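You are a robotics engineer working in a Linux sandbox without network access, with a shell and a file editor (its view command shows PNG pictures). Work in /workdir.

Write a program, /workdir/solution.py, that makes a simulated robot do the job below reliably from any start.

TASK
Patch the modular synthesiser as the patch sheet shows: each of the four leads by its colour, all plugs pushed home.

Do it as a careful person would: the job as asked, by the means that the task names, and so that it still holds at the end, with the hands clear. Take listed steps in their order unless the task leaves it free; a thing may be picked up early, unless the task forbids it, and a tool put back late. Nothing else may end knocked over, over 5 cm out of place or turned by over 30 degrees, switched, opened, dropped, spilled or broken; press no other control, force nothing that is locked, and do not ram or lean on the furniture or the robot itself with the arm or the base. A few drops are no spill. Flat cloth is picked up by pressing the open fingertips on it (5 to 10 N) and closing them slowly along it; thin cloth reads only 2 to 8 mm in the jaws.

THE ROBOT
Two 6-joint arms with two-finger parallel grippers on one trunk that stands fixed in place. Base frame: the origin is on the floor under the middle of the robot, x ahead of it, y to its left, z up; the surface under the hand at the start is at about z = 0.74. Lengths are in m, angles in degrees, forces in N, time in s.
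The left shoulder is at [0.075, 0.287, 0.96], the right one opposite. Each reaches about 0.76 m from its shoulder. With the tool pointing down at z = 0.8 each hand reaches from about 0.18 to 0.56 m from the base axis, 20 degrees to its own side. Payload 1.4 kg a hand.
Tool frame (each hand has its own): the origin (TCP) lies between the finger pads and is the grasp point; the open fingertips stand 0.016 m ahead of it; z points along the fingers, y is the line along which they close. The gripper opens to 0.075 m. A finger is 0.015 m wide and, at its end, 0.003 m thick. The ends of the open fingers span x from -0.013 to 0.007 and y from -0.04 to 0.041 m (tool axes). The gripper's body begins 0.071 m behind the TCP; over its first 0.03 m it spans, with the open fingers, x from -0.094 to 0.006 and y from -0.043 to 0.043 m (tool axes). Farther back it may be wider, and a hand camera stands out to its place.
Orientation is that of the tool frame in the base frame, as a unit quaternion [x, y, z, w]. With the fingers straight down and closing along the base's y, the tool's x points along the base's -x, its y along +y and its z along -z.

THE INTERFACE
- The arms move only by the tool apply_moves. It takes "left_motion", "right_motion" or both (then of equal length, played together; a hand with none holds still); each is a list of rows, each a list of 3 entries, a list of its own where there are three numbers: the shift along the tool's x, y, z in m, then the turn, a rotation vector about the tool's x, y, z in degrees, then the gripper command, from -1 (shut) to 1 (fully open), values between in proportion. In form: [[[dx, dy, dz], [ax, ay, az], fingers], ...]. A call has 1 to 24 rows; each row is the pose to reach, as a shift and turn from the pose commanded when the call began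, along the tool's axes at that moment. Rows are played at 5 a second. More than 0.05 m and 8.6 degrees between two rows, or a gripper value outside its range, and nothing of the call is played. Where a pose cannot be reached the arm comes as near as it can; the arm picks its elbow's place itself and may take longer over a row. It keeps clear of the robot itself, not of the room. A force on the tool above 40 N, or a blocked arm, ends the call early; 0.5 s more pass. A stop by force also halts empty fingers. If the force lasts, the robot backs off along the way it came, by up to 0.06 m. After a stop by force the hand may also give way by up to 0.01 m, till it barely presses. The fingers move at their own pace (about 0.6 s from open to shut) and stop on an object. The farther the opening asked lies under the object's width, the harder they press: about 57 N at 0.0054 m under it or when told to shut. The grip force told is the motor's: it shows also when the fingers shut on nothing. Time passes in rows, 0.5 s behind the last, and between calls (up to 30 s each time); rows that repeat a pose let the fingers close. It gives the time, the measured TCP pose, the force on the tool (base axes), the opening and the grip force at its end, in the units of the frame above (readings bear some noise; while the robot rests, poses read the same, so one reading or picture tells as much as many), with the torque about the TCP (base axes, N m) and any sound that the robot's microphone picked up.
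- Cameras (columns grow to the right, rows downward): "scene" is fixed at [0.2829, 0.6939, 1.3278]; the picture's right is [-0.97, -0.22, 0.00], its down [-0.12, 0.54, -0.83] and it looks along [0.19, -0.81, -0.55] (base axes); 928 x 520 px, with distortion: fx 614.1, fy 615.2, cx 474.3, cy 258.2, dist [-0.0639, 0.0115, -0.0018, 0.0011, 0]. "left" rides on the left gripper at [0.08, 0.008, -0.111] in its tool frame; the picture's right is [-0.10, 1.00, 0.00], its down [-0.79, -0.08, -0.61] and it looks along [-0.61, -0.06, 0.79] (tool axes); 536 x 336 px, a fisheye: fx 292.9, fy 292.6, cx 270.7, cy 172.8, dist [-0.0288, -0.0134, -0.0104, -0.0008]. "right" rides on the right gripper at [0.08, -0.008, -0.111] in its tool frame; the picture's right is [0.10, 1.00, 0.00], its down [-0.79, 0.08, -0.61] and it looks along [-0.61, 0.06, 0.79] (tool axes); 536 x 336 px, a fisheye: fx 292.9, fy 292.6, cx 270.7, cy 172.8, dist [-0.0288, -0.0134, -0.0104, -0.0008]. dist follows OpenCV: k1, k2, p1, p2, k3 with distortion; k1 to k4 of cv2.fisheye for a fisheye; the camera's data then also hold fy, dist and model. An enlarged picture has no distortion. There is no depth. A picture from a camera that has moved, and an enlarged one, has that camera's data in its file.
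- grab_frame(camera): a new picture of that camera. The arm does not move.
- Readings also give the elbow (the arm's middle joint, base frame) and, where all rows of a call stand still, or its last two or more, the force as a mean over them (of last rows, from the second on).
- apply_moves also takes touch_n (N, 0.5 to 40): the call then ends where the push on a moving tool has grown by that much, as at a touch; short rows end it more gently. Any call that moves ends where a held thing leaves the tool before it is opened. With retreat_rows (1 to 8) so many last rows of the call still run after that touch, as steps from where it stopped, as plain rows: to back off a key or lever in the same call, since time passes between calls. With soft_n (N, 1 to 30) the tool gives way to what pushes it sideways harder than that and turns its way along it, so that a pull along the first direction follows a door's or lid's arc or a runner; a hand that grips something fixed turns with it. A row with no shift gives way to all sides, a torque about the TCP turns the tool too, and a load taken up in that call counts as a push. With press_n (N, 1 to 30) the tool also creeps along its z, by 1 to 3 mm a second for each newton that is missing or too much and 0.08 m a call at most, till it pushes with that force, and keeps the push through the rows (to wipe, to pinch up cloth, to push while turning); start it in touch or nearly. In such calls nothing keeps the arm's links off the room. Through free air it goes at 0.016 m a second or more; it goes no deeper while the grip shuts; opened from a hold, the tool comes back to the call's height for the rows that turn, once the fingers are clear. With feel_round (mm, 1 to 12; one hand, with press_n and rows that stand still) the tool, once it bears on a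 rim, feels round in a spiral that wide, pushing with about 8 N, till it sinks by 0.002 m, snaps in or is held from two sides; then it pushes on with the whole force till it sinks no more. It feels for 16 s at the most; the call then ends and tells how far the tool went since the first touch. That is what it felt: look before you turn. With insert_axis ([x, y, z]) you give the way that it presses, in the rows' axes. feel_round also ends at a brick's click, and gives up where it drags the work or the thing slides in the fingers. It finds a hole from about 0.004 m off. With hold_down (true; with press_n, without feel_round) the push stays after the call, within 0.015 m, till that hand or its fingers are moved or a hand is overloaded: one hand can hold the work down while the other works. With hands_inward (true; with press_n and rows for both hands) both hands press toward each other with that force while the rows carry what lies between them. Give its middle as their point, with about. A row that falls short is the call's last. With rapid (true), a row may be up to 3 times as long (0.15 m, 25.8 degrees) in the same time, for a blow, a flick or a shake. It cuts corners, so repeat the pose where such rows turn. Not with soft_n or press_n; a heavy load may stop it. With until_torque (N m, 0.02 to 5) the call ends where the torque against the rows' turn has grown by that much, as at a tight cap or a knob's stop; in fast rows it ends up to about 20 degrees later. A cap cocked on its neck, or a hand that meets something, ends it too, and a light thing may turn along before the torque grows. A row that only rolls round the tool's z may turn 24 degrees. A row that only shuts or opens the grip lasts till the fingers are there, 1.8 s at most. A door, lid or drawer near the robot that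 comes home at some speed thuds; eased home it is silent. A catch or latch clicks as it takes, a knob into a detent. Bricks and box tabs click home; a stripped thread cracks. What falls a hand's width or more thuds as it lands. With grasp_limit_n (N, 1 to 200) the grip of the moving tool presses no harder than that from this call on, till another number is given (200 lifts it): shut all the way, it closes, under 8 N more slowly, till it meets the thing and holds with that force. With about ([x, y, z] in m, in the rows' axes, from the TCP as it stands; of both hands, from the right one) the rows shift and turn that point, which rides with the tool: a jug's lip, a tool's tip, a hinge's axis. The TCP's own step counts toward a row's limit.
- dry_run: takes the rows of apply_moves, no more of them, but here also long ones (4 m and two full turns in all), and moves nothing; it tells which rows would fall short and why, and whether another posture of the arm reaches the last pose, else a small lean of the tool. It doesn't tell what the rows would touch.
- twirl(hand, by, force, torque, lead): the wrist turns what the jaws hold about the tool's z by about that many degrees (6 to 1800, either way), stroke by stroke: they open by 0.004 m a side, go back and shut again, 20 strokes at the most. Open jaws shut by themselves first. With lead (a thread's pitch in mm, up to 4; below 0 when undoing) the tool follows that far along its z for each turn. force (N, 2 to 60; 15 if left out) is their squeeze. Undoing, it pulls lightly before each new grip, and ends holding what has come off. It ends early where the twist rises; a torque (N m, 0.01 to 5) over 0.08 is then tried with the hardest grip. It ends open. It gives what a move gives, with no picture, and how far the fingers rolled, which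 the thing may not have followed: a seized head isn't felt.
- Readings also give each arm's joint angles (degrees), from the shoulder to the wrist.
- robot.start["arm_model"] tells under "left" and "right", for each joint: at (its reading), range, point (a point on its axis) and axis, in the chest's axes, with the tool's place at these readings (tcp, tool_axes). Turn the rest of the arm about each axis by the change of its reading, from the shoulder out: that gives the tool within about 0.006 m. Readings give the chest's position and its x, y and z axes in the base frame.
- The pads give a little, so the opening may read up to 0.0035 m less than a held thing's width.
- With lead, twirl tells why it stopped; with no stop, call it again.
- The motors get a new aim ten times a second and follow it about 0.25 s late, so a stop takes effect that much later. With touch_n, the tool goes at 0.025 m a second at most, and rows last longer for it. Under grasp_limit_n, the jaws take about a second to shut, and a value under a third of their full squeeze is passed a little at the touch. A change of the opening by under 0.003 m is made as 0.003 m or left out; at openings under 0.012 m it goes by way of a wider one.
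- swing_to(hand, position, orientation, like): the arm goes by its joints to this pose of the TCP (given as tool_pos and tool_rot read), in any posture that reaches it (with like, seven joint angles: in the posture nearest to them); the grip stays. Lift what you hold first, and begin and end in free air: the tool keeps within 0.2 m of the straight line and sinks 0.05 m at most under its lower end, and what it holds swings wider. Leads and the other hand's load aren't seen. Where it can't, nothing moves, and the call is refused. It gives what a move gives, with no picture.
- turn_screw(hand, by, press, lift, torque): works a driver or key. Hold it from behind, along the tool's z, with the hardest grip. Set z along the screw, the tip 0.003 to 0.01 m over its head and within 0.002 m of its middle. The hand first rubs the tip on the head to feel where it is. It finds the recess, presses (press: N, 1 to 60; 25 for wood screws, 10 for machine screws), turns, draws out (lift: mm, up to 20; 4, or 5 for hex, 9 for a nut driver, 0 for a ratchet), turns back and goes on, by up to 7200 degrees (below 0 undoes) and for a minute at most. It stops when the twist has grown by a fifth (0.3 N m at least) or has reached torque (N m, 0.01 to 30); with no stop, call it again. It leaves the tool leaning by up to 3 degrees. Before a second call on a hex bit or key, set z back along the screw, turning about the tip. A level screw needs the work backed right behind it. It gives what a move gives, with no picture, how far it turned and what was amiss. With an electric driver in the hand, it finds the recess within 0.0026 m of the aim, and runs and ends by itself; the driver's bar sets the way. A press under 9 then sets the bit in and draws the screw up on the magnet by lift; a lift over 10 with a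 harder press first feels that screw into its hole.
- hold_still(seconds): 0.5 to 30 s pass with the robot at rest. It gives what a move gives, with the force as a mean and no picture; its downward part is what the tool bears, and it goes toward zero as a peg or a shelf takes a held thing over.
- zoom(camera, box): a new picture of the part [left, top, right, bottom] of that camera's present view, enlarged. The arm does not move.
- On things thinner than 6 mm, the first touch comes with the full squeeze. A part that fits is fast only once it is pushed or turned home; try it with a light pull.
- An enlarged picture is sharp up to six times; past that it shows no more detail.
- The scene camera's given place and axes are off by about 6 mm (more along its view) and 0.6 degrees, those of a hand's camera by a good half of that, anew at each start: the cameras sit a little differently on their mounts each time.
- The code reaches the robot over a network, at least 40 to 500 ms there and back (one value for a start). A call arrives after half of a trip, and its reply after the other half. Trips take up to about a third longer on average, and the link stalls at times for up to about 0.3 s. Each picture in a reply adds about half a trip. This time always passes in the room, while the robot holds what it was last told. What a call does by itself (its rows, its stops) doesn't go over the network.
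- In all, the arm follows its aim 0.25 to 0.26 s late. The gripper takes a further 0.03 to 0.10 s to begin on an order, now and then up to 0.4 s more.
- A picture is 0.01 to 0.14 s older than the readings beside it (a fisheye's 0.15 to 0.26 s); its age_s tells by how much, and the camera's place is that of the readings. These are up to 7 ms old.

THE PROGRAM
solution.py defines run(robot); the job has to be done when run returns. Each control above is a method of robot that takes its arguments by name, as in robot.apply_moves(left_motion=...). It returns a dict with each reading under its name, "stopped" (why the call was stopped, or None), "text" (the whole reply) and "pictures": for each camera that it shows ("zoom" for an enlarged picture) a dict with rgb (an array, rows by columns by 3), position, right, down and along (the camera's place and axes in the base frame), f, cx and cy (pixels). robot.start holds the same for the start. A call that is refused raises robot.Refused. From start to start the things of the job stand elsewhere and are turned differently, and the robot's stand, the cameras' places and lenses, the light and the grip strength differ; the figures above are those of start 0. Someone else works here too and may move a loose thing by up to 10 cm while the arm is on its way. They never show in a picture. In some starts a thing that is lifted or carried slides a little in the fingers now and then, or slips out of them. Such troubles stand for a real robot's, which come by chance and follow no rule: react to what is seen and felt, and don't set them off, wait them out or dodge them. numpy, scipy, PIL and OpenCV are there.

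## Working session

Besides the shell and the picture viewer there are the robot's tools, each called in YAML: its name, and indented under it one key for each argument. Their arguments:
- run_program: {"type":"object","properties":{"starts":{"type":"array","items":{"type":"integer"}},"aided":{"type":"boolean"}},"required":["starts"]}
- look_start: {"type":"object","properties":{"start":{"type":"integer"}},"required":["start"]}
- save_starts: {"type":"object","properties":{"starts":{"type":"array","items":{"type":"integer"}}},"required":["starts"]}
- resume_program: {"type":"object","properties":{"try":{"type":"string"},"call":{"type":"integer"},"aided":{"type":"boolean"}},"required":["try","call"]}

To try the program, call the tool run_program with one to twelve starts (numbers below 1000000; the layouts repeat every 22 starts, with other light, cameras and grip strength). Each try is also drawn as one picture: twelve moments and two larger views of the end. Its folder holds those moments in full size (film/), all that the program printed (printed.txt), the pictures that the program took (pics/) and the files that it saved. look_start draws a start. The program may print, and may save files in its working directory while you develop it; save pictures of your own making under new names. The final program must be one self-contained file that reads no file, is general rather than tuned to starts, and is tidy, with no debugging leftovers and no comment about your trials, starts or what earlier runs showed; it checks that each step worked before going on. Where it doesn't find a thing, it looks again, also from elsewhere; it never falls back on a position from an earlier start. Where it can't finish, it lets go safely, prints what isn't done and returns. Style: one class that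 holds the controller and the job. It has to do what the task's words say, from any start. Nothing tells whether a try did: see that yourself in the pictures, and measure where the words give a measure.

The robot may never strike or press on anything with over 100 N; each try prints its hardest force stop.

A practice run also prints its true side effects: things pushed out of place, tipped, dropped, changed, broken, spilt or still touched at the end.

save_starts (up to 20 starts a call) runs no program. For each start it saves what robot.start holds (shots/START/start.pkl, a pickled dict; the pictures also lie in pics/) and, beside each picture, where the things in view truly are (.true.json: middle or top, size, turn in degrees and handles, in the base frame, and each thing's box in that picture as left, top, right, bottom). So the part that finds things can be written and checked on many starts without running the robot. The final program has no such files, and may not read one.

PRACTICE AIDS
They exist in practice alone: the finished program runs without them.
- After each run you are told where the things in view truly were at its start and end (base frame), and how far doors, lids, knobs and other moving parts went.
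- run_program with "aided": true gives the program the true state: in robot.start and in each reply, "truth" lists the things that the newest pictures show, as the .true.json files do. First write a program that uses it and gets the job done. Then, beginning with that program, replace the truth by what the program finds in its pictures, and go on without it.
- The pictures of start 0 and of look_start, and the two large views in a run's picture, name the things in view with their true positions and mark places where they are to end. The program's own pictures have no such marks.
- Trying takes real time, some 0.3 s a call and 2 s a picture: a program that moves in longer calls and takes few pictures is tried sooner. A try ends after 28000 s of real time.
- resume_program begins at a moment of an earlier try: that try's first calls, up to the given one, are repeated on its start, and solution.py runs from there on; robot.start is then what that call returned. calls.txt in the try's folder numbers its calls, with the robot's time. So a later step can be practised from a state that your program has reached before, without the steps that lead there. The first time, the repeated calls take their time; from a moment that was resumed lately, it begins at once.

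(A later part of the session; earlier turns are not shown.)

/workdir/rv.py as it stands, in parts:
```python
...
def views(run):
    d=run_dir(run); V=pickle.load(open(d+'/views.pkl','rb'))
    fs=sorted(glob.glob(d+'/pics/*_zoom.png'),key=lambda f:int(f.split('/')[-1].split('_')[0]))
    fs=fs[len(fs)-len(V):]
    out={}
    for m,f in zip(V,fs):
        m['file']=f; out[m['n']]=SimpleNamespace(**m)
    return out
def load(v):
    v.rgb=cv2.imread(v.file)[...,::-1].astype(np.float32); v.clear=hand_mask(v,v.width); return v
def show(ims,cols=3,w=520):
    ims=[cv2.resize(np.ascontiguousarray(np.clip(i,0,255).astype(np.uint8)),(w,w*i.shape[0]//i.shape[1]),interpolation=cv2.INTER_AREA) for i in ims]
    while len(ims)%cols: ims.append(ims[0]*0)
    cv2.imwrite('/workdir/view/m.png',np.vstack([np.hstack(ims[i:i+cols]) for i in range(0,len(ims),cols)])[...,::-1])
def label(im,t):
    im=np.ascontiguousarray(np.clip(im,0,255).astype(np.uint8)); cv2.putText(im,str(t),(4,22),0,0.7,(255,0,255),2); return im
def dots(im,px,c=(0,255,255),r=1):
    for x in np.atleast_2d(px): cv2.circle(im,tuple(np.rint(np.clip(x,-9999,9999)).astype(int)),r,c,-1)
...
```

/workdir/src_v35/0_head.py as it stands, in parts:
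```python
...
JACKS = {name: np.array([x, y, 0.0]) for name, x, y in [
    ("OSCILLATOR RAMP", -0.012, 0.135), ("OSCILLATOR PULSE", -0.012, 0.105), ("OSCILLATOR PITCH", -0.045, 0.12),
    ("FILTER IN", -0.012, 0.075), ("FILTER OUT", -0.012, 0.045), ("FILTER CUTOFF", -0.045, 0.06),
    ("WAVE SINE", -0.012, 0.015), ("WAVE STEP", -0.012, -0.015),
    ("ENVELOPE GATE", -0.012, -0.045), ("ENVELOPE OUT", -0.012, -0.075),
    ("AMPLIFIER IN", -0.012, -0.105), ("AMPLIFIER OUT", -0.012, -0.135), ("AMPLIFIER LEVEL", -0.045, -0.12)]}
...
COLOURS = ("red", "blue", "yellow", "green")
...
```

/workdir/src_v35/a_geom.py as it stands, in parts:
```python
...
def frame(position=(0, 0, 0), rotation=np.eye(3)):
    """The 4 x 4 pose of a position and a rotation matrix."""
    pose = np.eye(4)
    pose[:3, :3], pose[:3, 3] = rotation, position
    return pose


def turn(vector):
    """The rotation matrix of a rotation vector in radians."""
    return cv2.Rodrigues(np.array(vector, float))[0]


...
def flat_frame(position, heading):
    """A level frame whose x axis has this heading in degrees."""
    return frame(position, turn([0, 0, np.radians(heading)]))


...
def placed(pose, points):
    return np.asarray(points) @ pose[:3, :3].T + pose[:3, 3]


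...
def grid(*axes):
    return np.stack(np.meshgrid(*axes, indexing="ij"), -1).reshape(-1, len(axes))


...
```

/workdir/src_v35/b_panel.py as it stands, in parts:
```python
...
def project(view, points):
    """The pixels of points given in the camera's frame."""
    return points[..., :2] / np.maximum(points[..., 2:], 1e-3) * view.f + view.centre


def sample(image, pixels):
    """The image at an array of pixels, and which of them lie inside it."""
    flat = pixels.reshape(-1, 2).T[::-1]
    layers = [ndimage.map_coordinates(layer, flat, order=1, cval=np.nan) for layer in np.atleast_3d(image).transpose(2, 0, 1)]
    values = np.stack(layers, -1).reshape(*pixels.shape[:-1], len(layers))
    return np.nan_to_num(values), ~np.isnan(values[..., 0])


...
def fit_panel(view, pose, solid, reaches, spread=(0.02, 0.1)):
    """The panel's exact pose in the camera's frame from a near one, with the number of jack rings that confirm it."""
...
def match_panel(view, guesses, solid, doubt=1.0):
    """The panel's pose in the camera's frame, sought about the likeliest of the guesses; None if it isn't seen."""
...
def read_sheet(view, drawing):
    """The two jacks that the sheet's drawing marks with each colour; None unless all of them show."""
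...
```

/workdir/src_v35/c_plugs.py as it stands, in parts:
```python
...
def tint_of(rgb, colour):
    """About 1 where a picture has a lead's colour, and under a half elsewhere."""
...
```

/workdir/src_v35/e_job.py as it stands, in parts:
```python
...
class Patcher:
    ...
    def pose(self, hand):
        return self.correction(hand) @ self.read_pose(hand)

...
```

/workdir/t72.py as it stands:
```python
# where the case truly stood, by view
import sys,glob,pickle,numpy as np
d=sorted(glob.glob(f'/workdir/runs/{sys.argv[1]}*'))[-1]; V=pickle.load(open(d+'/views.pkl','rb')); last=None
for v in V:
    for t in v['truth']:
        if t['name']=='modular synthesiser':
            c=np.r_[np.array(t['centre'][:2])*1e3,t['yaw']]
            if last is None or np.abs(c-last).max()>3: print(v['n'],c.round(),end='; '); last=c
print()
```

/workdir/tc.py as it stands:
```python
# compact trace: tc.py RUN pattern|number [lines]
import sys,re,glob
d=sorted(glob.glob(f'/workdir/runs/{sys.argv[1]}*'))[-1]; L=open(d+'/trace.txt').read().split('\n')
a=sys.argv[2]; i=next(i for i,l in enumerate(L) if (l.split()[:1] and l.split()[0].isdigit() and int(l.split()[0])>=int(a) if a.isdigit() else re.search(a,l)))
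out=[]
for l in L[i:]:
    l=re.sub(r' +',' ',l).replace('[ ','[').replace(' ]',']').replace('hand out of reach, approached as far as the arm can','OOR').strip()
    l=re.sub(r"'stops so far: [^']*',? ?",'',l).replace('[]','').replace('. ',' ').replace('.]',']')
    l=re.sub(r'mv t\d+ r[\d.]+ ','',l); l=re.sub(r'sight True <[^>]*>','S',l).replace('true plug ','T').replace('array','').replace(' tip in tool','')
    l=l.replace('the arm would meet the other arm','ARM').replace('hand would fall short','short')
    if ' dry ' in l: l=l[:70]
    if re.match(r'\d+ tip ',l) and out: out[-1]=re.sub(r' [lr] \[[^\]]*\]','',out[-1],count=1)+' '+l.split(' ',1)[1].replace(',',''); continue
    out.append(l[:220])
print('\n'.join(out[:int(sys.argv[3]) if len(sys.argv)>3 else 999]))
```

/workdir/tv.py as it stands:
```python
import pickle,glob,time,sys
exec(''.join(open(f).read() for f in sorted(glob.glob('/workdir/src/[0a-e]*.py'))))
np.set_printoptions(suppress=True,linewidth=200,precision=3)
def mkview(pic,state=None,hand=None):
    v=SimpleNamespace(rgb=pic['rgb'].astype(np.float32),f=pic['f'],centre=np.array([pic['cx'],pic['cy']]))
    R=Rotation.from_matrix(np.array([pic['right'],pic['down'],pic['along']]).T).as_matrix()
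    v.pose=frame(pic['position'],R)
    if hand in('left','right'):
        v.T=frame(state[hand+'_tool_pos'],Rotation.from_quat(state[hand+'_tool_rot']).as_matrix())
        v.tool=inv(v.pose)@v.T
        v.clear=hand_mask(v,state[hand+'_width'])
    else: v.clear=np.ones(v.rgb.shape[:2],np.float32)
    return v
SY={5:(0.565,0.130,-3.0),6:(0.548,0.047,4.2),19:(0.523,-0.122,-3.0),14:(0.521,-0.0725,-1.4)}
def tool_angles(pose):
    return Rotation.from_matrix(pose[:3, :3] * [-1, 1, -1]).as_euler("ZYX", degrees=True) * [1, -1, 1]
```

run_program:
  starts: [310,311,316,317,319,320]
  aided: true

```text
start 310: the program ran to its end; ended at 902 s after 771 calls; force stops 0; side effects: none; picture: runs/044_start310/film.png
truly, at the start (base frame, m): red synthesiser lead middle [0.389, 0.161, 0.744]; red patch plug middle [0.31, 0.114, 0.746], turned -45.0 degrees; red patch plug middle [0.329, 0.09, 0.745], turned -54.0 degrees; yellow synthesiser lead middle [0.39, -0.243, 0.743]; yellow patch plug middle [0.302, -0.276, 0.745], turned -56.0 degrees; yellow patch plug middle [0.327, -0.313, 0.745], turned -56.0 degrees; green synthesiser lead middle [0.368, 0.192, 0.744]; green patch plug middle [0.287, 0.238, 0.745], turned -105.0 degrees; green patch plug middle [0.274, 0.2, 0.745], turned -108.0 degrees; blue synthesiser lead middle [0.351, 0.058, 0.743]; blue patch plug middle [0.257, 0.055, 0.745], turned -75.0 degrees; blue patch plug middle [0.268, 0.013, 0.745], turned -75.0 degrees; amplifier knob middle [0.554, -0.142, 0.805], turned to -0.0 degrees (shut -135.0, open 135.0); oscillator knob middle [0.552, 0.098, 0.805], turned to -0.0 degrees (shut -135.0, open 135.0); envelope knob middle [0.553, -0.082, 0.805], turned to -0.0 degrees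 (shut -135.0, open 135.0); filter knob middle [0.553, 0.038, 0.805], turned to -0.0 degrees (shut -135.0, open 135.0)
truly, at the end (base frame, m): red synthesiser lead middle [0.555, 0.086, 0.884]; red patch plug middle [0.518, 0.113, 0.808], turned -43.0 degrees; red patch plug middle [0.519, 0.052, 0.809], turned -173.0 degrees; yellow synthesiser lead middle [0.529, 0.04, 0.874]; yellow patch plug middle [0.518, -0.007, 0.808], turned -81.0 degrees; yellow patch plug middle [0.485, 0.038, 0.808], turned 159.0 degrees; green synthesiser lead middle [0.538, -0.132, 0.876]; green patch plug middle [0.486, -0.143, 0.808], turned -179.0 degrees; green patch plug middle [0.519, -0.097, 0.808], turned -115.0 degrees; blue synthesiser lead middle [0.543, -0.058, 0.881]; blue patch plug middle [0.519, -0.127, 0.808], turned 134.0 degrees; blue patch plug middle [0.518, 0.023, 0.808], turned -121.0 degrees; amplifier knob middle [0.553, -0.142, 0.805], turned to 0.0 degrees (shut -135.0, open 135.0); oscillator knob middle [0.552, 0.098, 0.805], turned to 0.0 degrees (shut -135.0, open 135.0); envelope knob middle [0.553, -0.082, 0.805], turned to -0.0 degrees (shut -135.0, open 135.0); filter knob middle [0.552, 0.038, 0.805], turned to 0.0 degrees (shut -135.0, open 135.0)
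truly, parts that move: amplifier knob turns from -135 (shut) to 135 (open) degrees: -0 at the start, -0 to -0 on the way, 0 at the end; oscillator knob turns from -135 (shut) to 135 (open) degrees: -0 at the start, -0 to -0 on the way, 0 at the end; envelope knob turns from -135 (shut) to 135 (open) degrees: -0 at the start, -0 to -0 on the way, -0 at the end; filter knob turns from -135 (shut) to 135 (open) degrees: -0 at the start, -0 to -0 on the way, 0 at the end; wave knob turns from -135 (shut) to 135 (open) degrees: -0 at the start, -0 to -0 on the way, 0 at the end
{'yellow': 'catch', 'green': 'waiting', 'red': 'panel2', 'blue': 'tether2'}
Trouble with the red lead: the panel is not where it was.
Trouble with the blue lead: the plug slipped out of the right hand.
Trouble with the yellow lead: the plug slipped out of the right hand.
Trouble with the green lead: the plug slipped out of the right hand.
calls 771 real 1689

start 311: the program ran to its end; ended at 1029 s after 768 calls; force stops 1, the hardest at 54 N; side effects: none; picture: runs/044_start311/film.png
truly, at the start (base frame, m): red synthesiser lead middle [0.376, 0.058, 0.743]; red patch plug middle [0.305, 0.12, 0.745], turned -118.0 degrees; red patch plug middle [0.284, 0.081, 0.745], turned -118.0 degrees; yellow synthesiser lead middle [0.483, -0.211, 0.743]; yellow patch plug middle [0.389, -0.222, 0.745], turned -69.0 degrees; yellow patch plug middle [0.405, -0.263, 0.745], turned -69.0 degrees; green synthesiser lead middle [0.361, 0.276, 0.743]; green patch plug middle [0.268, 0.268, 0.745], turned -71.0 degrees; green patch plug middle [0.282, 0.226, 0.745], turned -71.0 degrees; blue synthesiser lead middle [0.476, -0.046, 0.743]; blue patch plug middle [0.386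, -0.073, 0.745], turned -60.0 degrees; blue patch plug middle [0.408, -0.111, 0.745], turned -60.0 degrees; amplifier knob middle [0.554, -0.143, 0.805], turned to 0.0 degrees (shut -135.0, open 135.0); envelope knob middle [0.556, -0.083, 0.805], turned to 0.0 degrees (shut -135.0, open 135.0); oscillator knob middle [0.565, 0.096, 0.805], turned to 0.0 degrees (shut -135.0, open 135.0); wave knob middle [0.559, -0.023, 0.805], turned to 0.0 degrees (shut -135.0, open 135.0)
truly, at the end (base frame, m): red synthesiser lead middle [0.576, 0.09, 0.858]; red patch plug middle [0.532, 0.113, 0.808], turned -87.0 degrees; red patch plug middle [0.529, 0.053, 0.808], turned 83.0 degrees; yellow synthesiser lead middle [0.525, 0.02, 0.831]; yellow patch plug middle [0.495, 0.04, 0.808], turned 43.0 degrees; yellow patch plug middle [0.526, -0.007, 0.808], turned -90.0 degrees; green synthesiser lead middle [0.502, -0.096, 0.892]; green patch plug middle [0.522, -0.097, 0.808], turned -56.0 degrees; green patch plug middle [0.487, -0.14, 0.808], turned 171.0 degrees; blue synthesiser lead middle [0.563, -0.048, 0.851]; blue patch plug middle [0.52, -0.127, 0.808], turned -161.0 degrees; blue patch plug middle [0.528, 0.023, 0.808], turned -15.0 degrees; amplifier knob middle [0.554, -0.143, 0.805], turned to 0.0 degrees (shut -135.0, open 135.0); envelope knob middle [0.557, -0.083, 0.805], turned to 0.0 degrees (shut -135.0, open 135.0); oscillator knob middle [0.565, 0.096, 0.805], turned to 0.0 degrees (shut -135.0, open 135.0); wave knob middle [0.559, -0.023, 0.805], turned to 0.0 degrees (shut -135.0, open 135.0)
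truly, parts that move: amplifier knob turns from -135 (shut) to 135 (open) degrees: 0 at the start, 0 to 0 on the way, 0 at the end; envelope knob turns from -135 (shut) to 135 (open) degrees: 0 at the start, 0 to 0 on the way, 0 at the end; oscillator knob turns from -135 (shut) to 135 (open) degrees: 0 at the start, 0 to 0 on the way, 0 at the end; wave knob turns from -135 (shut) to 135 (open) degrees: 0 at the start, 0 to 0 on the way, 0 at the end; filter knob turns from -135 (shut) to 135 (open) degrees: 0 at the start, 0 to 0 on the way, 0 at the end
{'red': 'catch', 'blue': 'panel', 'green': 'panel2', 'yellow': 'tether'}
Trouble with the red lead: the plug slipped out of the left hand.
Trouble with the yellow lead: the plug slipped out of the left hand.
calls 768 real 2053

start 316: the program ran to its end; ended at 21 s after 27 calls; force stops 0; side effects: none; picture: runs/044_start316/film.png
truly, at the start (base frame, m): red synthesiser lead middle [0.392, 0.062, 0.743]; red patch plug middle [0.304, 0.028, 0.745], turned -55.0 degrees; red patch plug middle [0.329, -0.008, 0.745], turned -55.0 degrees; yellow synthesiser lead middle [0.498, -0.1, 0.743]; yellow patch plug middle [0.406, -0.08, 0.746], turned -88.0 degrees; yellow patch plug middle [0.407, -0.125, 0.745], turned -88.0 degrees; green synthesiser lead middle [0.384, 0.24, 0.743]; green patch plug middle [0.29, 0.25, 0.745], turned -83.0 degrees; green patch plug middle [0.296, 0.207, 0.745], turned -83.0 degrees; blue synthesiser lead middle [0.415, -0.089, 0.747]; blue patch plug middle [0.328, -0.082, 0.745], turned -89.0 degrees; blue patch plug middle [0.329, -0.126, 0.745], turned -89.0 degrees; amplifier knob middle [0.562, -0.133, 0.805], turned to 0.0 degrees (shut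 -135.0, open 135.0); envelope knob middle [0.568, -0.073, 0.805], turned to 0.0 degrees (shut -135.0, open 135.0); oscillator knob middle [0.586, 0.106, 0.805], turned to 0.0 degrees (shut -135.0, open 135.0); wave knob middle [0.574, -0.013, 0.805], turned to 0.0 degrees (shut -135.0, open 135.0)
truly, at the end (base frame, m): red synthesiser lead middle [0.392, 0.062, 0.743]; red patch plug middle [0.304, 0.028, 0.745], turned -55.0 degrees; red patch plug middle [0.329, -0.008, 0.745], turned -55.0 degrees; yellow synthesiser lead middle [0.498, -0.1, 0.743]; yellow patch plug middle [0.406, -0.08, 0.746], turned -88.0 degrees; yellow patch plug middle [0.407, -0.125, 0.745], turned -88.0 degrees; green synthesiser lead middle [0.384, 0.24, 0.743]; green patch plug middle [0.29, 0.25, 0.745], turned -83.0 degrees; green patch plug middle [0.296, 0.207, 0.745], turned -83.0 degrees; blue synthesiser lead middle [0.415, -0.089, 0.747]; blue patch plug middle [0.328, -0.082, 0.745], turned -89.0 degrees; blue patch plug middle [0.329, -0.126, 0.745], turned -89.0 degrees; envelope knob middle [0.568, -0.073, 0.805], turned to 0.0 degrees (shut -135.0, open 135.0); amplifier knob middle [0.562, -0.133, 0.805], turned to 0.0 degrees (shut -135.0, open 135.0); filter knob middle [0.58, 0.046, 0.805], turned to 0.0 degrees (shut -135.0, open 135.0); oscillator knob middle [0.586, 0.106, 0.805], turned to 0.0 degrees (shut -135.0, open 135.0)
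truly, parts that move: amplifier knob turns from -135 (shut) to 135 (open) degrees: 0 at the start, 0 to 0 on the way, 0 at the end; envelope knob turns from -135 (shut) to 135 (open) degrees: 0 at the start, 0 to 0 on the way, 0 at the end; oscillator knob turns from -135 (shut) to 135 (open) degrees: 0 at the start, 0 to 0 on the way, 0 at the end; wave knob turns from -135 (shut) to 135 (open) degrees: 0 at the start, 0 to 0 on the way, 0 at the end; filter knob turns from -135 (shut) to 135 (open) degrees: 0 at the start, 0 to 0 on the way, 0 at the end
{'green': 'gauge', 'blue': 'waiting', 'red': 'tether2', 'yellow': 'tether'}
Stopping: the patch sheet could not be read.
Not done: the red lead has 2 of its plugs still loose.
Not done: the blue lead has 2 of its plugs still loose.
Not done: the yellow lead has 2 of its plugs still loose.
Not done: the green lead has 2 of its plugs still loose.
calls 27 real 30

start 317: the program ran to its end; ended at 2036 s after 1289 calls; force stops 0; side effects: none; picture: runs/044_start317/film.png
truly, at the start (base frame, m): red synthesiser lead middle [0.436, -0.03, 0.743]; red patch plug middle [0.344, -0.049, 0.745], turned -65.0 degrees; red patch plug middle [0.362, -0.088, 0.745], turned -65.0 degrees; yellow synthesiser lead middle [0.418, -0.26, 0.743]; yellow patch plug middle [0.332, -0.22, 0.745], turned -101.0 degrees; yellow patch plug middle [0.323, -0.264, 0.745], turned -101.0 degrees; green synthesiser lead middle [0.377, 0.083, 0.743]; green patch plug middle [0.283, 0.096, 0.745], turned -84.0 degrees; green patch plug middle [0.288, 0.053, 0.745], turned -84.0 degrees; blue synthesiser lead middle [0.472, -0.159, 0.743]; blue patch plug middle [0.382, -0.132, 0.745], turned -93.0 degrees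; blue patch plug middle [0.379, -0.176, 0.745], turned -93.0 degrees; amplifier knob middle [0.563, -0.208, 0.805], turned to -0.0 degrees (shut -135.0, open 135.0); envelope knob middle [0.564, -0.148, 0.805], turned to -0.0 degrees (shut -135.0, open 135.0); wave knob middle [0.566, -0.088, 0.805], turned to -0.0 degrees (shut -135.0, open 135.0); modular synthesiser middle [0.544, -0.087, 0.77], turned -92.0 degrees
truly, at the end (base frame, m): red synthesiser lead middle [0.525, 0.096, 0.874]; red patch plug middle [0.473, 0.145, 0.809], turned -120.0 degrees; red patch plug middle [0.478, 0.067, 0.808], turned -114.0 degrees; yellow synthesiser lead middle [0.485, 0.026, 0.894]; yellow patch plug middle [0.447, 0.048, 0.808], turned 42.0 degrees; yellow patch plug middle [0.485, 0.007, 0.808], turned -103.0 degrees; green synthesiser lead middle [0.526, -0.123, 0.858]; green patch plug middle [0.467, -0.131, 0.808], turned -180.0 degrees; green patch plug middle [0.495, -0.083, 0.808], turned -47.0 degrees; blue synthesiser lead middle [0.533, -0.041, 0.842]; blue patch plug middle [0.482, 0.037, 0.808], turned -154.0 degrees; blue patch plug middle [0.498, -0.112, 0.808], turned -4.0 degrees; oscillator knob middle [0.507, 0.115, 0.805], turned to 0.0 degrees (shut -135.0, open 135.0); amplifier knob middle [0.534, -0.123, 0.805], turned to 0.0 degrees (shut -135.0, open 135.0); filter knob middle [0.514, 0.055, 0.805], turned to 0.0 degrees (shut -135.0, open 135.0); envelope knob middle [0.527, -0.064, 0.805], turned to 0.0 degrees (shut -135.0, open 135.0)
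truly, parts that move: amplifier knob turns from -135 (shut) to 135 (open) degrees: -0 at the start, -0 to -0 on the way, 0 at the end; envelope knob turns from -135 (shut) to 135 (open) degrees: -0 at the start, -0 to -0 on the way, 0 at the end; wave knob turns from -135 (shut) to 135 (open) degrees: -0 at the start, -0 to -0 on the way, 0 at the end; oscillator knob turns from -135 (shut) to 135 (open) degrees: -0 at the start, -0 to -0 on the way, 0 at the end; filter knob turns from -135 (shut) to 135 (open) degrees: -0 at the start, -0 to -0 on the way, 0 at the end
{'yellow': 'hoist', 'green': 'first', 'blue': 'catch', 'red': 'panel2'}
Trouble with the red lead: the panel is not where it was.
Trouble with the blue lead: the plug slipped out of the right hand.
Trouble with the blue lead: the left hand did not catch the hanging plug.
Trouble with the blue lead: the left hand did not get where it was sent.
Trouble with the blue lead: the panel is not where it was.
Trouble with the yellow lead: the plug slipped out of the right hand.
Trouble with the green lead: the plug slipped out of the left hand.
Not done: a blue plug does not look pushed home.
calls 1289 real 3493

start 319: the program ran to its end; ended at 1085 s after 869 calls; force stops 0; side effects: none; picture: runs/044_start319/film.png
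truly, at the start (base frame, m): red synthesiser lead middle [0.445, 0.02, 0.743]; red patch plug middle [0.365, 0.07, 0.745], turned -109.0 degrees; red patch plug middle [0.351, 0.028, 0.745], turned -109.0 degrees; yellow synthesiser lead middle [0.531, -0.384, 0.743]; yellow patch plug middle [0.441, -0.354, 0.745], turned -95.0 degrees; yellow patch plug middle [0.438, -0.398, 0.745], turned -95.0 degrees; green synthesiser lead middle [0.489, 0.137, 0.743]; green patch plug middle [0.422, 0.166, 0.745], turned -89.0 degrees; green patch plug middle [0.423, 0.122, 0.745], turned -89.0 degrees; blue synthesiser lead middle [0.415, -0.067, 0.743]; blue patch plug middle [0.326, -0.039, 0.745], turned -94.0 degrees; blue patch plug middle [0.323, -0.083, 0.745], turned -94.0 degrees; oscillator knob middle [0.567, 0.102, 0.805], turned to 0.0 degrees (shut -135.0, open 135.0); amplifier knob middle [0.559, -0.138, 0.805], turned to 0.0 degrees (shut -135.0, open 135.0); filter knob middle [0.565, 0.042, 0.805], turned to 0.0 degrees (shut -135.0, open 135.0); envelope knob middle [0.561, -0.078, 0.805], turned to 0.0 degrees (shut -135.0, open 135.0)
truly, at the end (base frame, m): red synthesiser lead middle [0.545, 0.1, 0.89]; red patch plug middle [0.536, 0.119, 0.808], turned -95.0 degrees; red patch plug middle [0.534, 0.058, 0.808], turned 68.0 degrees; yellow synthesiser lead middle [0.515, 0.006, 0.896]; yellow patch plug middle [0.5, 0.045, 0.808], turned 22.0 degrees; yellow patch plug middle [0.531, -0.002, 0.808], turned -126.0 degrees; green synthesiser lead middle [0.521, -0.114, 0.843]; green patch plug middle [0.527, -0.091, 0.808], turned -96.0 degrees; green patch plug middle [0.492, -0.135, 0.808], turned 138.0 degrees; blue synthesiser lead middle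 [0.565, -0.039, 0.846]; blue patch plug middle [0.526, -0.121, 0.808], turned -90.0 degrees; blue patch plug middle [0.532, 0.028, 0.808], turned 54.0 degrees; amplifier knob middle [0.559, -0.138, 0.805], turned to 0.0 degrees (shut -135.0, open 135.0); oscillator knob middle [0.57, 0.102, 0.805], turned to -0.0 degrees (shut -135.0, open 135.0); envelope knob middle [0.562, -0.078, 0.805], turned to -0.0 degrees (shut -135.0, open 135.0); filter knob middle [0.567, 0.042, 0.805], turned to -0.0 degrees (shut -135.0, open 135.0)
truly, parts that move: oscillator knob turns from -135 (shut) to 135 (open) degrees: 0 at the start, 0 to 0 on the way, -0 at the end; amplifier knob turns from -135 (shut) to 135 (open) degrees: 0 at the start, 0 to 0 on the way, 0 at the end; filter knob turns from -135 (shut) to 135 (open) degrees: 0 at the start, 0 to 0 on the way, -0 at the end; envelope knob turns from -135 (shut) to 135 (open) degrees: 0 at the start, 0 to 0 on the way, -0 at the end; wave knob turns from -135 (shut) to 135 (open) degrees: 0 at the start, 0 to 0 on the way, -0 at the end
{'yellow': 'panel', 'blue': 'hoist', 'red': 'panel2', 'green': 'tether2'}
Trouble with the blue lead: the plug slipped out of the right hand.
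Trouble with the green lead: the plug slipped out of the right hand.
calls 869 real 2028

start 320: the program ran to its end; ended at 1187 s after 833 calls; force stops 0; side effects: none; picture: runs/044_start320/film.png
truly, at the start (base frame, m): red synthesiser lead middle [0.492, 0.181, 0.743]; red patch plug middle [0.409, 0.226, 0.745], turned -107.0 degrees; red patch plug middle [0.398, 0.184, 0.745], turned -105.0 degrees; yellow synthesiser lead middle [0.437, -0.179, 0.743]; yellow patch plug middle [0.356, -0.13, 0.745], turned -108.0 degrees; yellow patch plug middle [0.343, -0.172, 0.745], turned -108.0 degrees; green synthesiser lead middle [0.52, 0.259, 0.743]; green patch plug middle [0.453, 0.321, 0.745], turned -125.0 degrees; green patch plug middle [0.427, 0.285, 0.745], turned -125.0 degrees; blue synthesiser lead middle [0.391, 0.02, 0.743]; blue patch plug middle [0.312, 0.071, 0.745], turned -110.0 degrees; blue patch plug middle [0.298, 0.03, 0.745], turned -110.0 degrees; oscillator knob middle [0.595, 0.196, 0.805], turned to -0.0 degrees (shut -135.0, open 135.0); filter knob middle [0.592, 0.136, 0.805], turned to -0.0 degrees (shut -135.0, open 135.0); amplifier knob middle [0.583, -0.044, 0.805], turned to -0.0 degrees (shut -135.0, open 135.0); envelope knob middle [0.586, 0.016, 0.805], turned to -0.0 degrees (shut -135.0, open 135.0)
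truly, at the end (base frame, m): red synthesiser lead middle [0.596, 0.188, 0.836]; red patch plug middle [0.562, 0.212, 0.808], turned -122.0 degrees; red patch plug middle [0.559, 0.152, 0.808], turned 179.0 degrees; yellow synthesiser lead middle [0.575, 0.127, 0.879]; yellow patch plug middle [0.556, 0.092, 0.808], turned -67.0 degrees; yellow patch plug middle [0.526, 0.139, 0.808], turned -4.0 degrees; green synthesiser lead middle [0.567, -0.035, 0.88]; green patch plug middle [0.517, -0.041, 0.808], turned -175.0 degrees; green patch plug middle [0.552, 0.002, 0.808], turned -26.0 degrees; blue synthesiser lead middle [0.573, 0.047, 0.846]; blue patch plug middle [0.558, 0.122, 0.808], turned -3.0 degrees; blue patch plug middle [0.551, -0.028, 0.808], turned 130.0 degrees; oscillator knob middle [0.596, 0.195, 0.805], turned to -0.0 degrees (shut -135.0, open 135.0); filter knob middle [0.593, 0.135, 0.805], turned to 0.0 degrees (shut -135.0, open 135.0); wave knob middle [0.59, 0.075, 0.805], turned to 0.0 degrees (shut -135.0, open 135.0); modular synthesiser middle [0.568, 0.077, 0.77], turned -93.0 degrees
truly, parts that move: oscillator knob turns from -135 (shut) to 135 (open) degrees: -0 at the start, -0 to -0 on the way, -0 at the end; filter knob turns from -135 (shut) to 135 (open) degrees: -0 at the start, -0 to -0 on the way, 0 at the end; amplifier knob turns from -135 (shut) to 135 (open) degrees: -0 at the start, -0 to -0 on the way, 0 at the end; envelope knob turns from -135 (shut) to 135 (open) degrees: -0 at the start, -0 to -0 on the way, 0 at the end; wave knob turns from -135 (shut) to 135 (open) degrees: -0 at the start, -0 to -0 on the way, 0 at the end
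{'blue': 'waiting', 'red': 'first', 'yellow': 'tether2', 'green': 'panel2'}
Trouble with the red lead: the plug slipped out of the right hand.
Trouble with the blue lead: the plug slipped out of the right hand.
Trouble with the yellow lead: the plug slipped out of the left hand.
calls 833 real 2109
```

```bash
cd /workdir && python rv.py 044_start316 3 440 19-27 && python sm.py 044_start317 | cut -c1-250; python t72.py 044_start317; python sm.py 044_start311 | grep STOP | cut -c1-250
```

```text
[20, 21, 23, 24, 26, 27]
044_start317
 R@20 rB cl cr | r@96 t1 h1 e0 n2 ok . g-0.0 | l@117 {panel panel2 [-13.9}  [133 approach RuntimeError('the panel is not where it was')] 
 R@135 | l@137 t1 h1 e0 n1 ok . g-0.0 LAY 
 B@157 rB cl {drop right catch}  THUD@200 !@208  [211 play RuntimeError('the plug slipped out of the right hand')] 
 B@213 lC cr cl!@309 !@330 LAY  [360 catch RuntimeError('the left hand did not catch the hanging plug')] 
 B@362 rC cl!@448  cr | l@496 t2 h1 e0 n2 ok . [525 let_go RuntimeError('the left hand did not get where it was sent')] 
 B@527 | r@530 [545 approach RuntimeError('the panel is not where it was')] 
 B@547 | r@549 t1 h1 e0 n3 ok . g-0.1 LAY 
 Y@571 rB  {drop right hoist}  THUD@602  [603 play RuntimeError('the plug slipped out of the right hand')] 
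 Y@605 rC cl cr | r@687 t1 h1 e0 n2 ok . g-0.2 | l@710 t0 h1 e0 n3 ok . g0.2 LAY 
 G@734 lC UNHOOK@754 cr cl!@851 !@872 !@893  | l@918 {drop left first}  [925 play RuntimeError('the plug slipped out of the left hand')] 
 G@928 cl  LEAN!@1008  LEAN!@1011 cl  LEAN!@1088  LEAN!@1091 cl  LEAN!@1167  LEAN!@1170 cl | l@1221 t1 h1 e0 n2 ok . g-0.1 | r@1256 t1 h1 e0 n3 ok . g0.0 LAY 
2 [544. -87. -92.]; 530 [500.  -7. -83.]; 
 Y@508 UNPLUG@508 cl STOP@546 !@546  | r@570 t1 h1 e0 n2 ok . g-0.2 | l@597 t1 h1 e0 n3 ok . g0.1 LAY 
```

View /workdir/view/m.png

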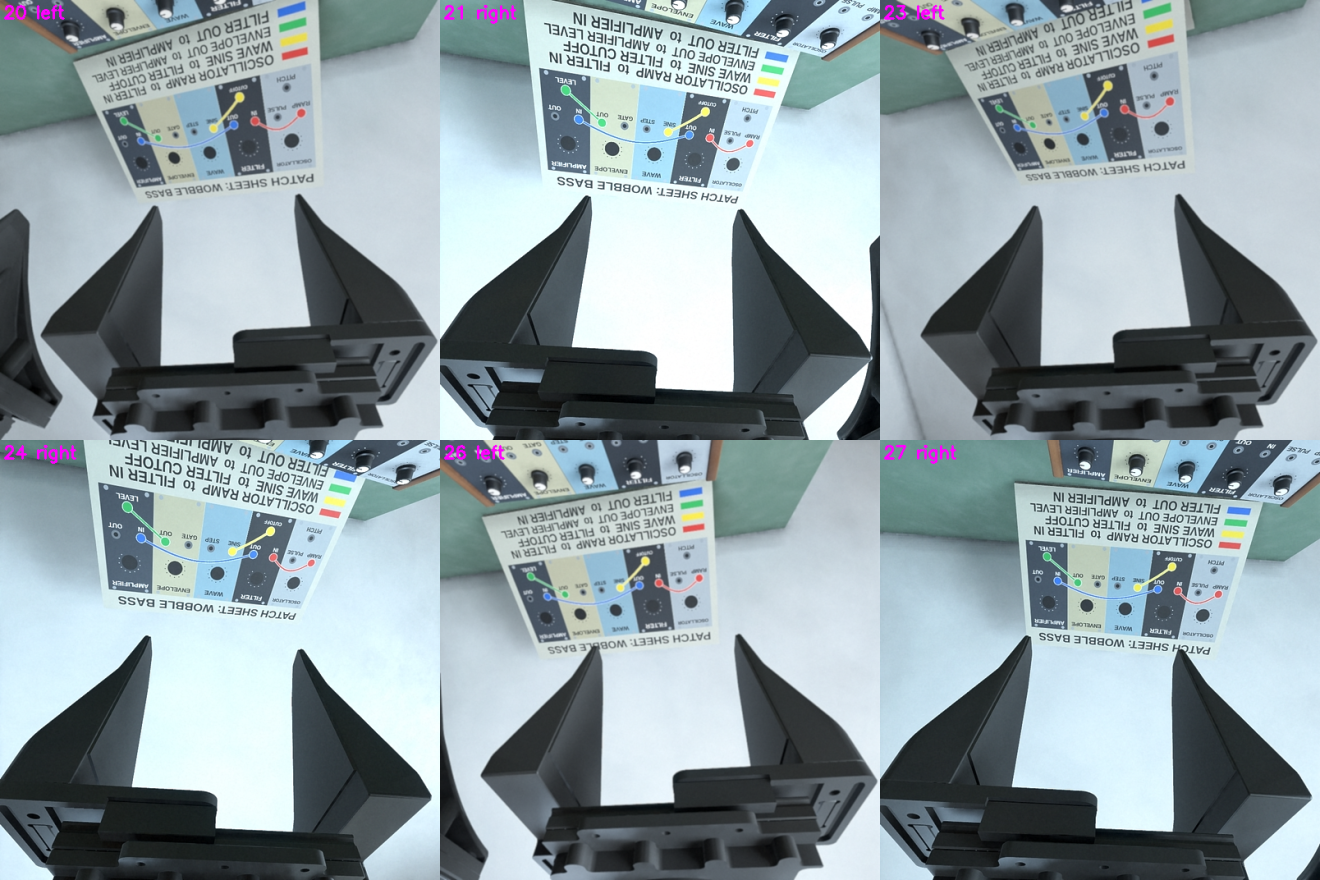

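```bash
cd /workdir && cat rv.py | head -30; sed -n 1,40p src/c_plugs.py; ls lib* t2*.py 2>/dev/null | head -30
```

```text
# load the views of a run, in order, with their images
exec(open('/workdir/tv.py').read())
import json
def run_dir(run): return sorted(glob.glob(f'/workdir/runs/{run}*'))[-1]
def views(run):
    d=run_dir(run); V=pickle.load(open(d+'/views.pkl','rb'))
    fs=sorted(glob.glob(d+'/pics/*_zoom.png'),key=lambda f:int(f.split('/')[-1].split('_')[0]))
    fs=fs[len(fs)-len(V):]
    out={}
    for m,f in zip(V,fs):
        m['file']=f; out[m['n']]=SimpleNamespace(**m)
    return out
def load(v):
    v.rgb=cv2.imread(v.file)[...,::-1].astype(np.float32); v.clear=hand_mask(v,v.width); return v
def show(ims,cols=3,w=520):
    ims=[cv2.resize(np.ascontiguousarray(np.clip(i,0,255).astype(np.uint8)),(w,w*i.shape[0]//i.shape[1]),interpolation=cv2.INTER_AREA) for i in ims]
    while len(ims)%cols: ims.append(ims[0]*0)
    cv2.imwrite('/workdir/view/m.png',np.vstack([np.hstack(ims[i:i+cols]) for i in range(0,len(ims),cols)])[...,::-1])
def label(im,t):
    im=np.ascontiguousarray(np.clip(im,0,255).astype(np.uint8)); cv2.putText(im,str(t),(4,22),0,0.7,(255,0,255),2); return im
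def dots(im,px,c=(0,255,255),r=1):
    for x in np.atleast_2d(px): cv2.circle(im,tuple(np.rint(np.clip(x,-9999,9999)).astype(int)),r,c,-1)
if __name__=='__main__' and sys.argv[0].endswith('rv.py'):
    V=views(sys.argv[1]); ns=[]
    for a in sys.argv[4:]:
        lo,hi=map(int,a.split('-')) if '-' in a else (int(a),int(a)); ns+=[n for n in V if lo<=n<=hi]
    show([label(load(V[n]).rgb,f'{n} {V[n].hand}') for n in ns],int(sys.argv[2]),int(sys.argv[3])); print(ns)


# ---------------------------------------------------------------- the fingers

def finger_edges(width):
    """Points on the outline of the two fingertips as their camera sees them, the directions out of it and across both."""
    outer = [[0.005, FINGER_THICKNESS + 0.178 * (FINGERTIP - z), z, 0, 1, 0.178, 1, 0, 0] for z in np.linspace(0.001, 0.015, 20)]
    inner = [[x, 0, FINGERTIP, 0, -1, 0, 0, 0, 1] for x in np.linspace(-0.005, 0.004, 16)]
    end = [[0.006, y, FINGERTIP + 0.0003, 0, 0, 1, 1, 0, 0] for y in np.linspace(0.0012, 0.002, 4)]
    one = np.array(outer + inner + end) + np.eye(9)[1] * width / 2
    return np.split(np.vstack([one, one * np.tile([1, -1, 1], 3)]), 3, axis=1)


def fit_fingers(view, width):
    """The tool's pose in its camera's frame, from the open fingertips; None if they don't stand out."""
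    points, outward, across = finger_edges(width)
    grey = cv2.GaussianBlur(view.rgb.mean(2), (0, 0), 1.5)
    shifts = grid(*[np.arange(-0.015, 0.0151, 0.0006)] * 2, np.arange(-0.024, 0.0241, 0.002))
    inside, outside = (sample(grey, project(view, placed(view.tool, points + gap * outward) + shifts[:, None]))[0][..., 0]
                       for gap in (-0.0007, 0.0007))
    best = shifts[np.argmax(np.clip((outside - inside) / (outside + inside + 10), -0.1, 0.15).sum(1))]

    def outline(trial):
        return placed(trial, points), (outward @ trial[:3, :3].T, across @ trial[:3, :3].T)

    def find_edges(pixels, normals, reach):
        return falling_edges(-np.log(grey + 10), pixels, normals, reach, 0.06)

    pose, seen = fit_outline(view, shifted(view.tool, best), outline, find_edges, (6, 4, 3, 2), [0.01] * 3 + [0.015] * 3)
    return pose if seen.mean() > 0.7 else None


def fit_profile(view, tool):
    """A shut hand's pose in the frame of a camera that sees it from the side, and the pixels that its fingers cover."""
    corners = np.array([[0.0062, 1, -0.02], [0.0062, 1, FINGERTIP], [-0.0052, 1, FINGERTIP], [-0.04, 1, -0.02]])
    corners[:, 1] = 0.0065 * np.sign(inv(tool)[1, 3])
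    points = np.linspace(corners[:-1], corners[1:], 22, axis=1)[:, 3:-3].reshape(-1, 3)
    outward = np.repeat(unit(np.cross([0, 1, 0], np.diff(corners, axis=0))), 16, 0)
    dark = -np.log(cv2.GaussianBlur(view.rgb.max(2), (0, 0), 1.5) + 10)
    shifts = grid(np.arange(-0.012, 0.0121, 0.0005), [0], np.arange(-0.012, 0.0121, 0.0005))
t2.py
t20.py
t21.py
t22.py
t23.py
t24.py
t25.py
t26.py
t27.py
t28.py
t29.py
```

```bash
cd /workdir && grep -n -A14 "^def tint_of" src/c_plugs.py; cat > t74.py <<'E'
exec(open('/workdir/rv.py').read().split("if __name__")[0])
from multiprocessing import Pool
def sheet_guesses(panel):
    tilt = frame(0, turn([0, -np.radians(60), 0]))
    places = grid([0.07, 0.11, 0.15, 0.19], np.arange(-0.2, 0.21, 0.012), np.arange(0.06, 0.21, 0.012)) + panel[:3, 3]
    return np.array([flat_frame(place, heading) @ tilt for place, heading in product(places, (-15, 0, 15))])
def one(a):
    run,n=a; v=load(views(run)[n]); g=inv(v.pose)@sheet_guesses(v.panel)
    d=match_panel(v,g,False,2.0)
    if d is None: return run,n,None
    w=inv(v.panel)@v.pose@d
    r=read_sheet(v,d); _,rings,count=fit_panel(v,d,False,(3,2))
    places = np.array(list(JACKS.values())); dts = places[:, None] + grid(*[[-0.003, 0, 0.003]] * 2, [0])
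    col = sample(v.rgb, project(v, placed(d, dts)))[0]
    return run,n,bool(r),int(rings),int(count),(w[:3,3]*1e3).round(),Rotation.from_matrix(w[:3,:3]).as_euler('ZYX',degrees=True).round(),{c[0]:np.sort(np.median(tint_of(col,c),1))[-3:].round(2).tolist() for c in COLOURS}
if __name__=='__main__':
    with Pool(4) as p:
        for r in p.map(one,[('044_start316',n) for n in (20,21,23,24,26,27)]): print(*r)
E
python t74.py; nproc
```

```text
58:def tint_of(rgb, colour):
59-    """About 1 where a picture has a lead's colour, and under a half elsewhere."""
60-    red, green, blue = np.moveaxis((rgb + 3) / (rgb.sum(-1, keepdims=True) + 9), -1, 0)
61-    if colour == "red":
62-        return (red - green - 0.03) / 0.34
63-    if colour == "yellow":
64-        return (np.minimum(red, green) - blue - 0.09) / 0.2
65-    if colour == "green":
66-        return (green - np.maximum(red + 0.075, blue)) / 0.19
67-    return (blue - green) / 0.28
68-
69-
70-def tinted_share(view, points, colour):
71-    """The share of some points in the camera's frame at which the picture has a lead's colour."""
72-    return (tint_of(sample(view.rgb, project(view, points))[0], colour) > 0.6).mean()
044_start316 20 False 4 384 [123.   5. 125.] [  6. -60.  -1.] {'r': [-0.029999999329447746, 0.8100000023841858, 0.8600000143051147], 'b': [0.15000000596046448, 0.8199999928474426, 0.8199999928474426], 'y': [-0.4399999976158142, 0.6399999856948853, 0.7300000190734863], 'g': [-0.20999999344348907, 0.9100000262260437, 0.9300000071525574]}
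044_start316 21 False 6 412 [124. -52. 124.] [  4. -60.   0.] {'r': [-0.09000000357627869, 0.6499999761581421, 0.7300000190734863], 'b': [0.15000000596046448, 0.6299999952316284, 0.7400000095367432], 'y': [-0.4699999988079071, 0.6000000238418579, 0.6200000047683716], 'g': [-0.17000000178813934, 0.9599999785423279, 1.0199999809265137]}
044_start316 23 False 4 380 [121.  19. 112.] [  6. -60.  -1.] {'r': [-0.029999999329447746, 0.8199999928474426, 0.8399999737739563], 'b': [0.15000000596046448, 0.7900000214576721, 0.800000011920929], 'y': [-0.44999998807907104, 0.6100000143051147, 0.7200000286102295], 'g': [-0.20999999344348907, 0.8600000143051147, 0.8600000143051147]}
044_start316 24 False 5 407 [124. -67. 112.] [  4. -60.   0.] {'r': [-0.10000000149011612, 0.5899999737739563, 0.6700000166893005], 'b': [0.15000000596046448, 0.7099999785423279, 0.8199999928474426], 'y': [-0.47999998927116394, 0.5699999928474426, 0.6299999952316284], 'g': [-0.18000000715255737, 0.9200000166893005, 1.0]}
044_start316 26 False 3 360 [114.  -1. 133.] [  5. -60.  -1.] {'r': [-0.03999999910593033, 0.7200000286102295, 0.7900000214576721], 'b': [0.14000000059604645, 0.7900000214576721, 0.8199999928474426], 'y': [-0.46000000834465027, 0.6200000047683716, 0.6899999976158142], 'g': [-0.20999999344348907, 0.8999999761581421, 0.9300000071525574]}
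044_start316 27 False 4 405 [116. -48. 132.] [  4. -60.   0.] {'r': [-0.10000000149011612, 0.6899999976158142, 0.75], 'b': [0.17000000178813934, 0.8100000023841858, 0.8899999856948853], 'y': [-0.4699999988079071, 0.6800000071525574, 0.6899999976158142], 'g': [-0.1599999964237213, 0.949999988079071, 1.0099999904632568]}
2
```

```bash
cd /workdir && python tc.py 044_start316 0 | grep -v "^[0-9]* [0-9]* l" | cut -c1-220 | head -12; cat > t75.py <<'E'
exec(open('/workdir/t74.py').read().split("if __name__=='__main__':\n    with")[0])
ims=[]
for run,n in (('044_start316',20),('044_start316',21),('044_start319',20)):
    v=load(views(run)[n]); d=match_panel(v,inv(v.pose)@sheet_guesses(v.panel),False,2.0)
    places = np.array(list(JACKS.values())); dts = places[:, None] + grid(*[[-0.003, 0, 0.003]] * 2, [0]); px=project(v, placed(d, dts))
    col = sample(v.rgb, px)[0]; print(v.rgb.shape,round(v.f),{c[0]:(np.sort((tint_of(col,c)>0.4).sum(1))[-3:]).tolist() for c in COLOURS}, (inv(v.panel)@v.pose@d)[:3,3]*1e3)
    im=label(v.rgb,n); dots(im,px.reshape(-1,2),(255,0,255),0); lo=px.reshape(-1,2).min(0).astype(int)-20
    ims.append(im[lo[1]:lo[1]+130,lo[0]:lo[0]+390])
show(ims,1,1170)
E
python t75.py
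```

```text
0 > calibrate_cameras
3 > calibrate_arms
3 > find_panel
6 < find_panel [[_,<[-102.5 -77.1 400.5] h68>],[_,<[64 -110.8 381.7] h136>]]
18 explain True 8 {'left': ([-0.4, -0.3, 0.7, 1.4, 3 , -1.4]), 'right': ([2.6, -0.7, 0.3, -3 , 1.3, -1])} {'left': ([0.1, 3.2, 3.3]), 'right': ([-0.6, 3.8, -6.8])} <[553.2 5.2 798] h-4>
18 > read_patch
27 ! read_patch RuntimeError('the patch sheet could not be read')

(536, 536, 3) 337 {'r': [0, 9, 9], 'b': [0, 9, 9], 'y': [0, 5, 9], 'g': [0, 9, 9]} [122.819   4.815 124.919]
(536, 536, 3) 337 {'r': [0, 8, 9], 'b': [0, 9, 9], 'y': [0, 5, 5], 'g': [0, 9, 9]} [123.571 -52.179 124.375]
(536, 536, 3) 337 {'r': [0, 9, 9], 'b': [0, 9, 9], 'y': [0, 7, 9], 'g': [0, 9, 9]} [127.255 -20.845 125.241]
```

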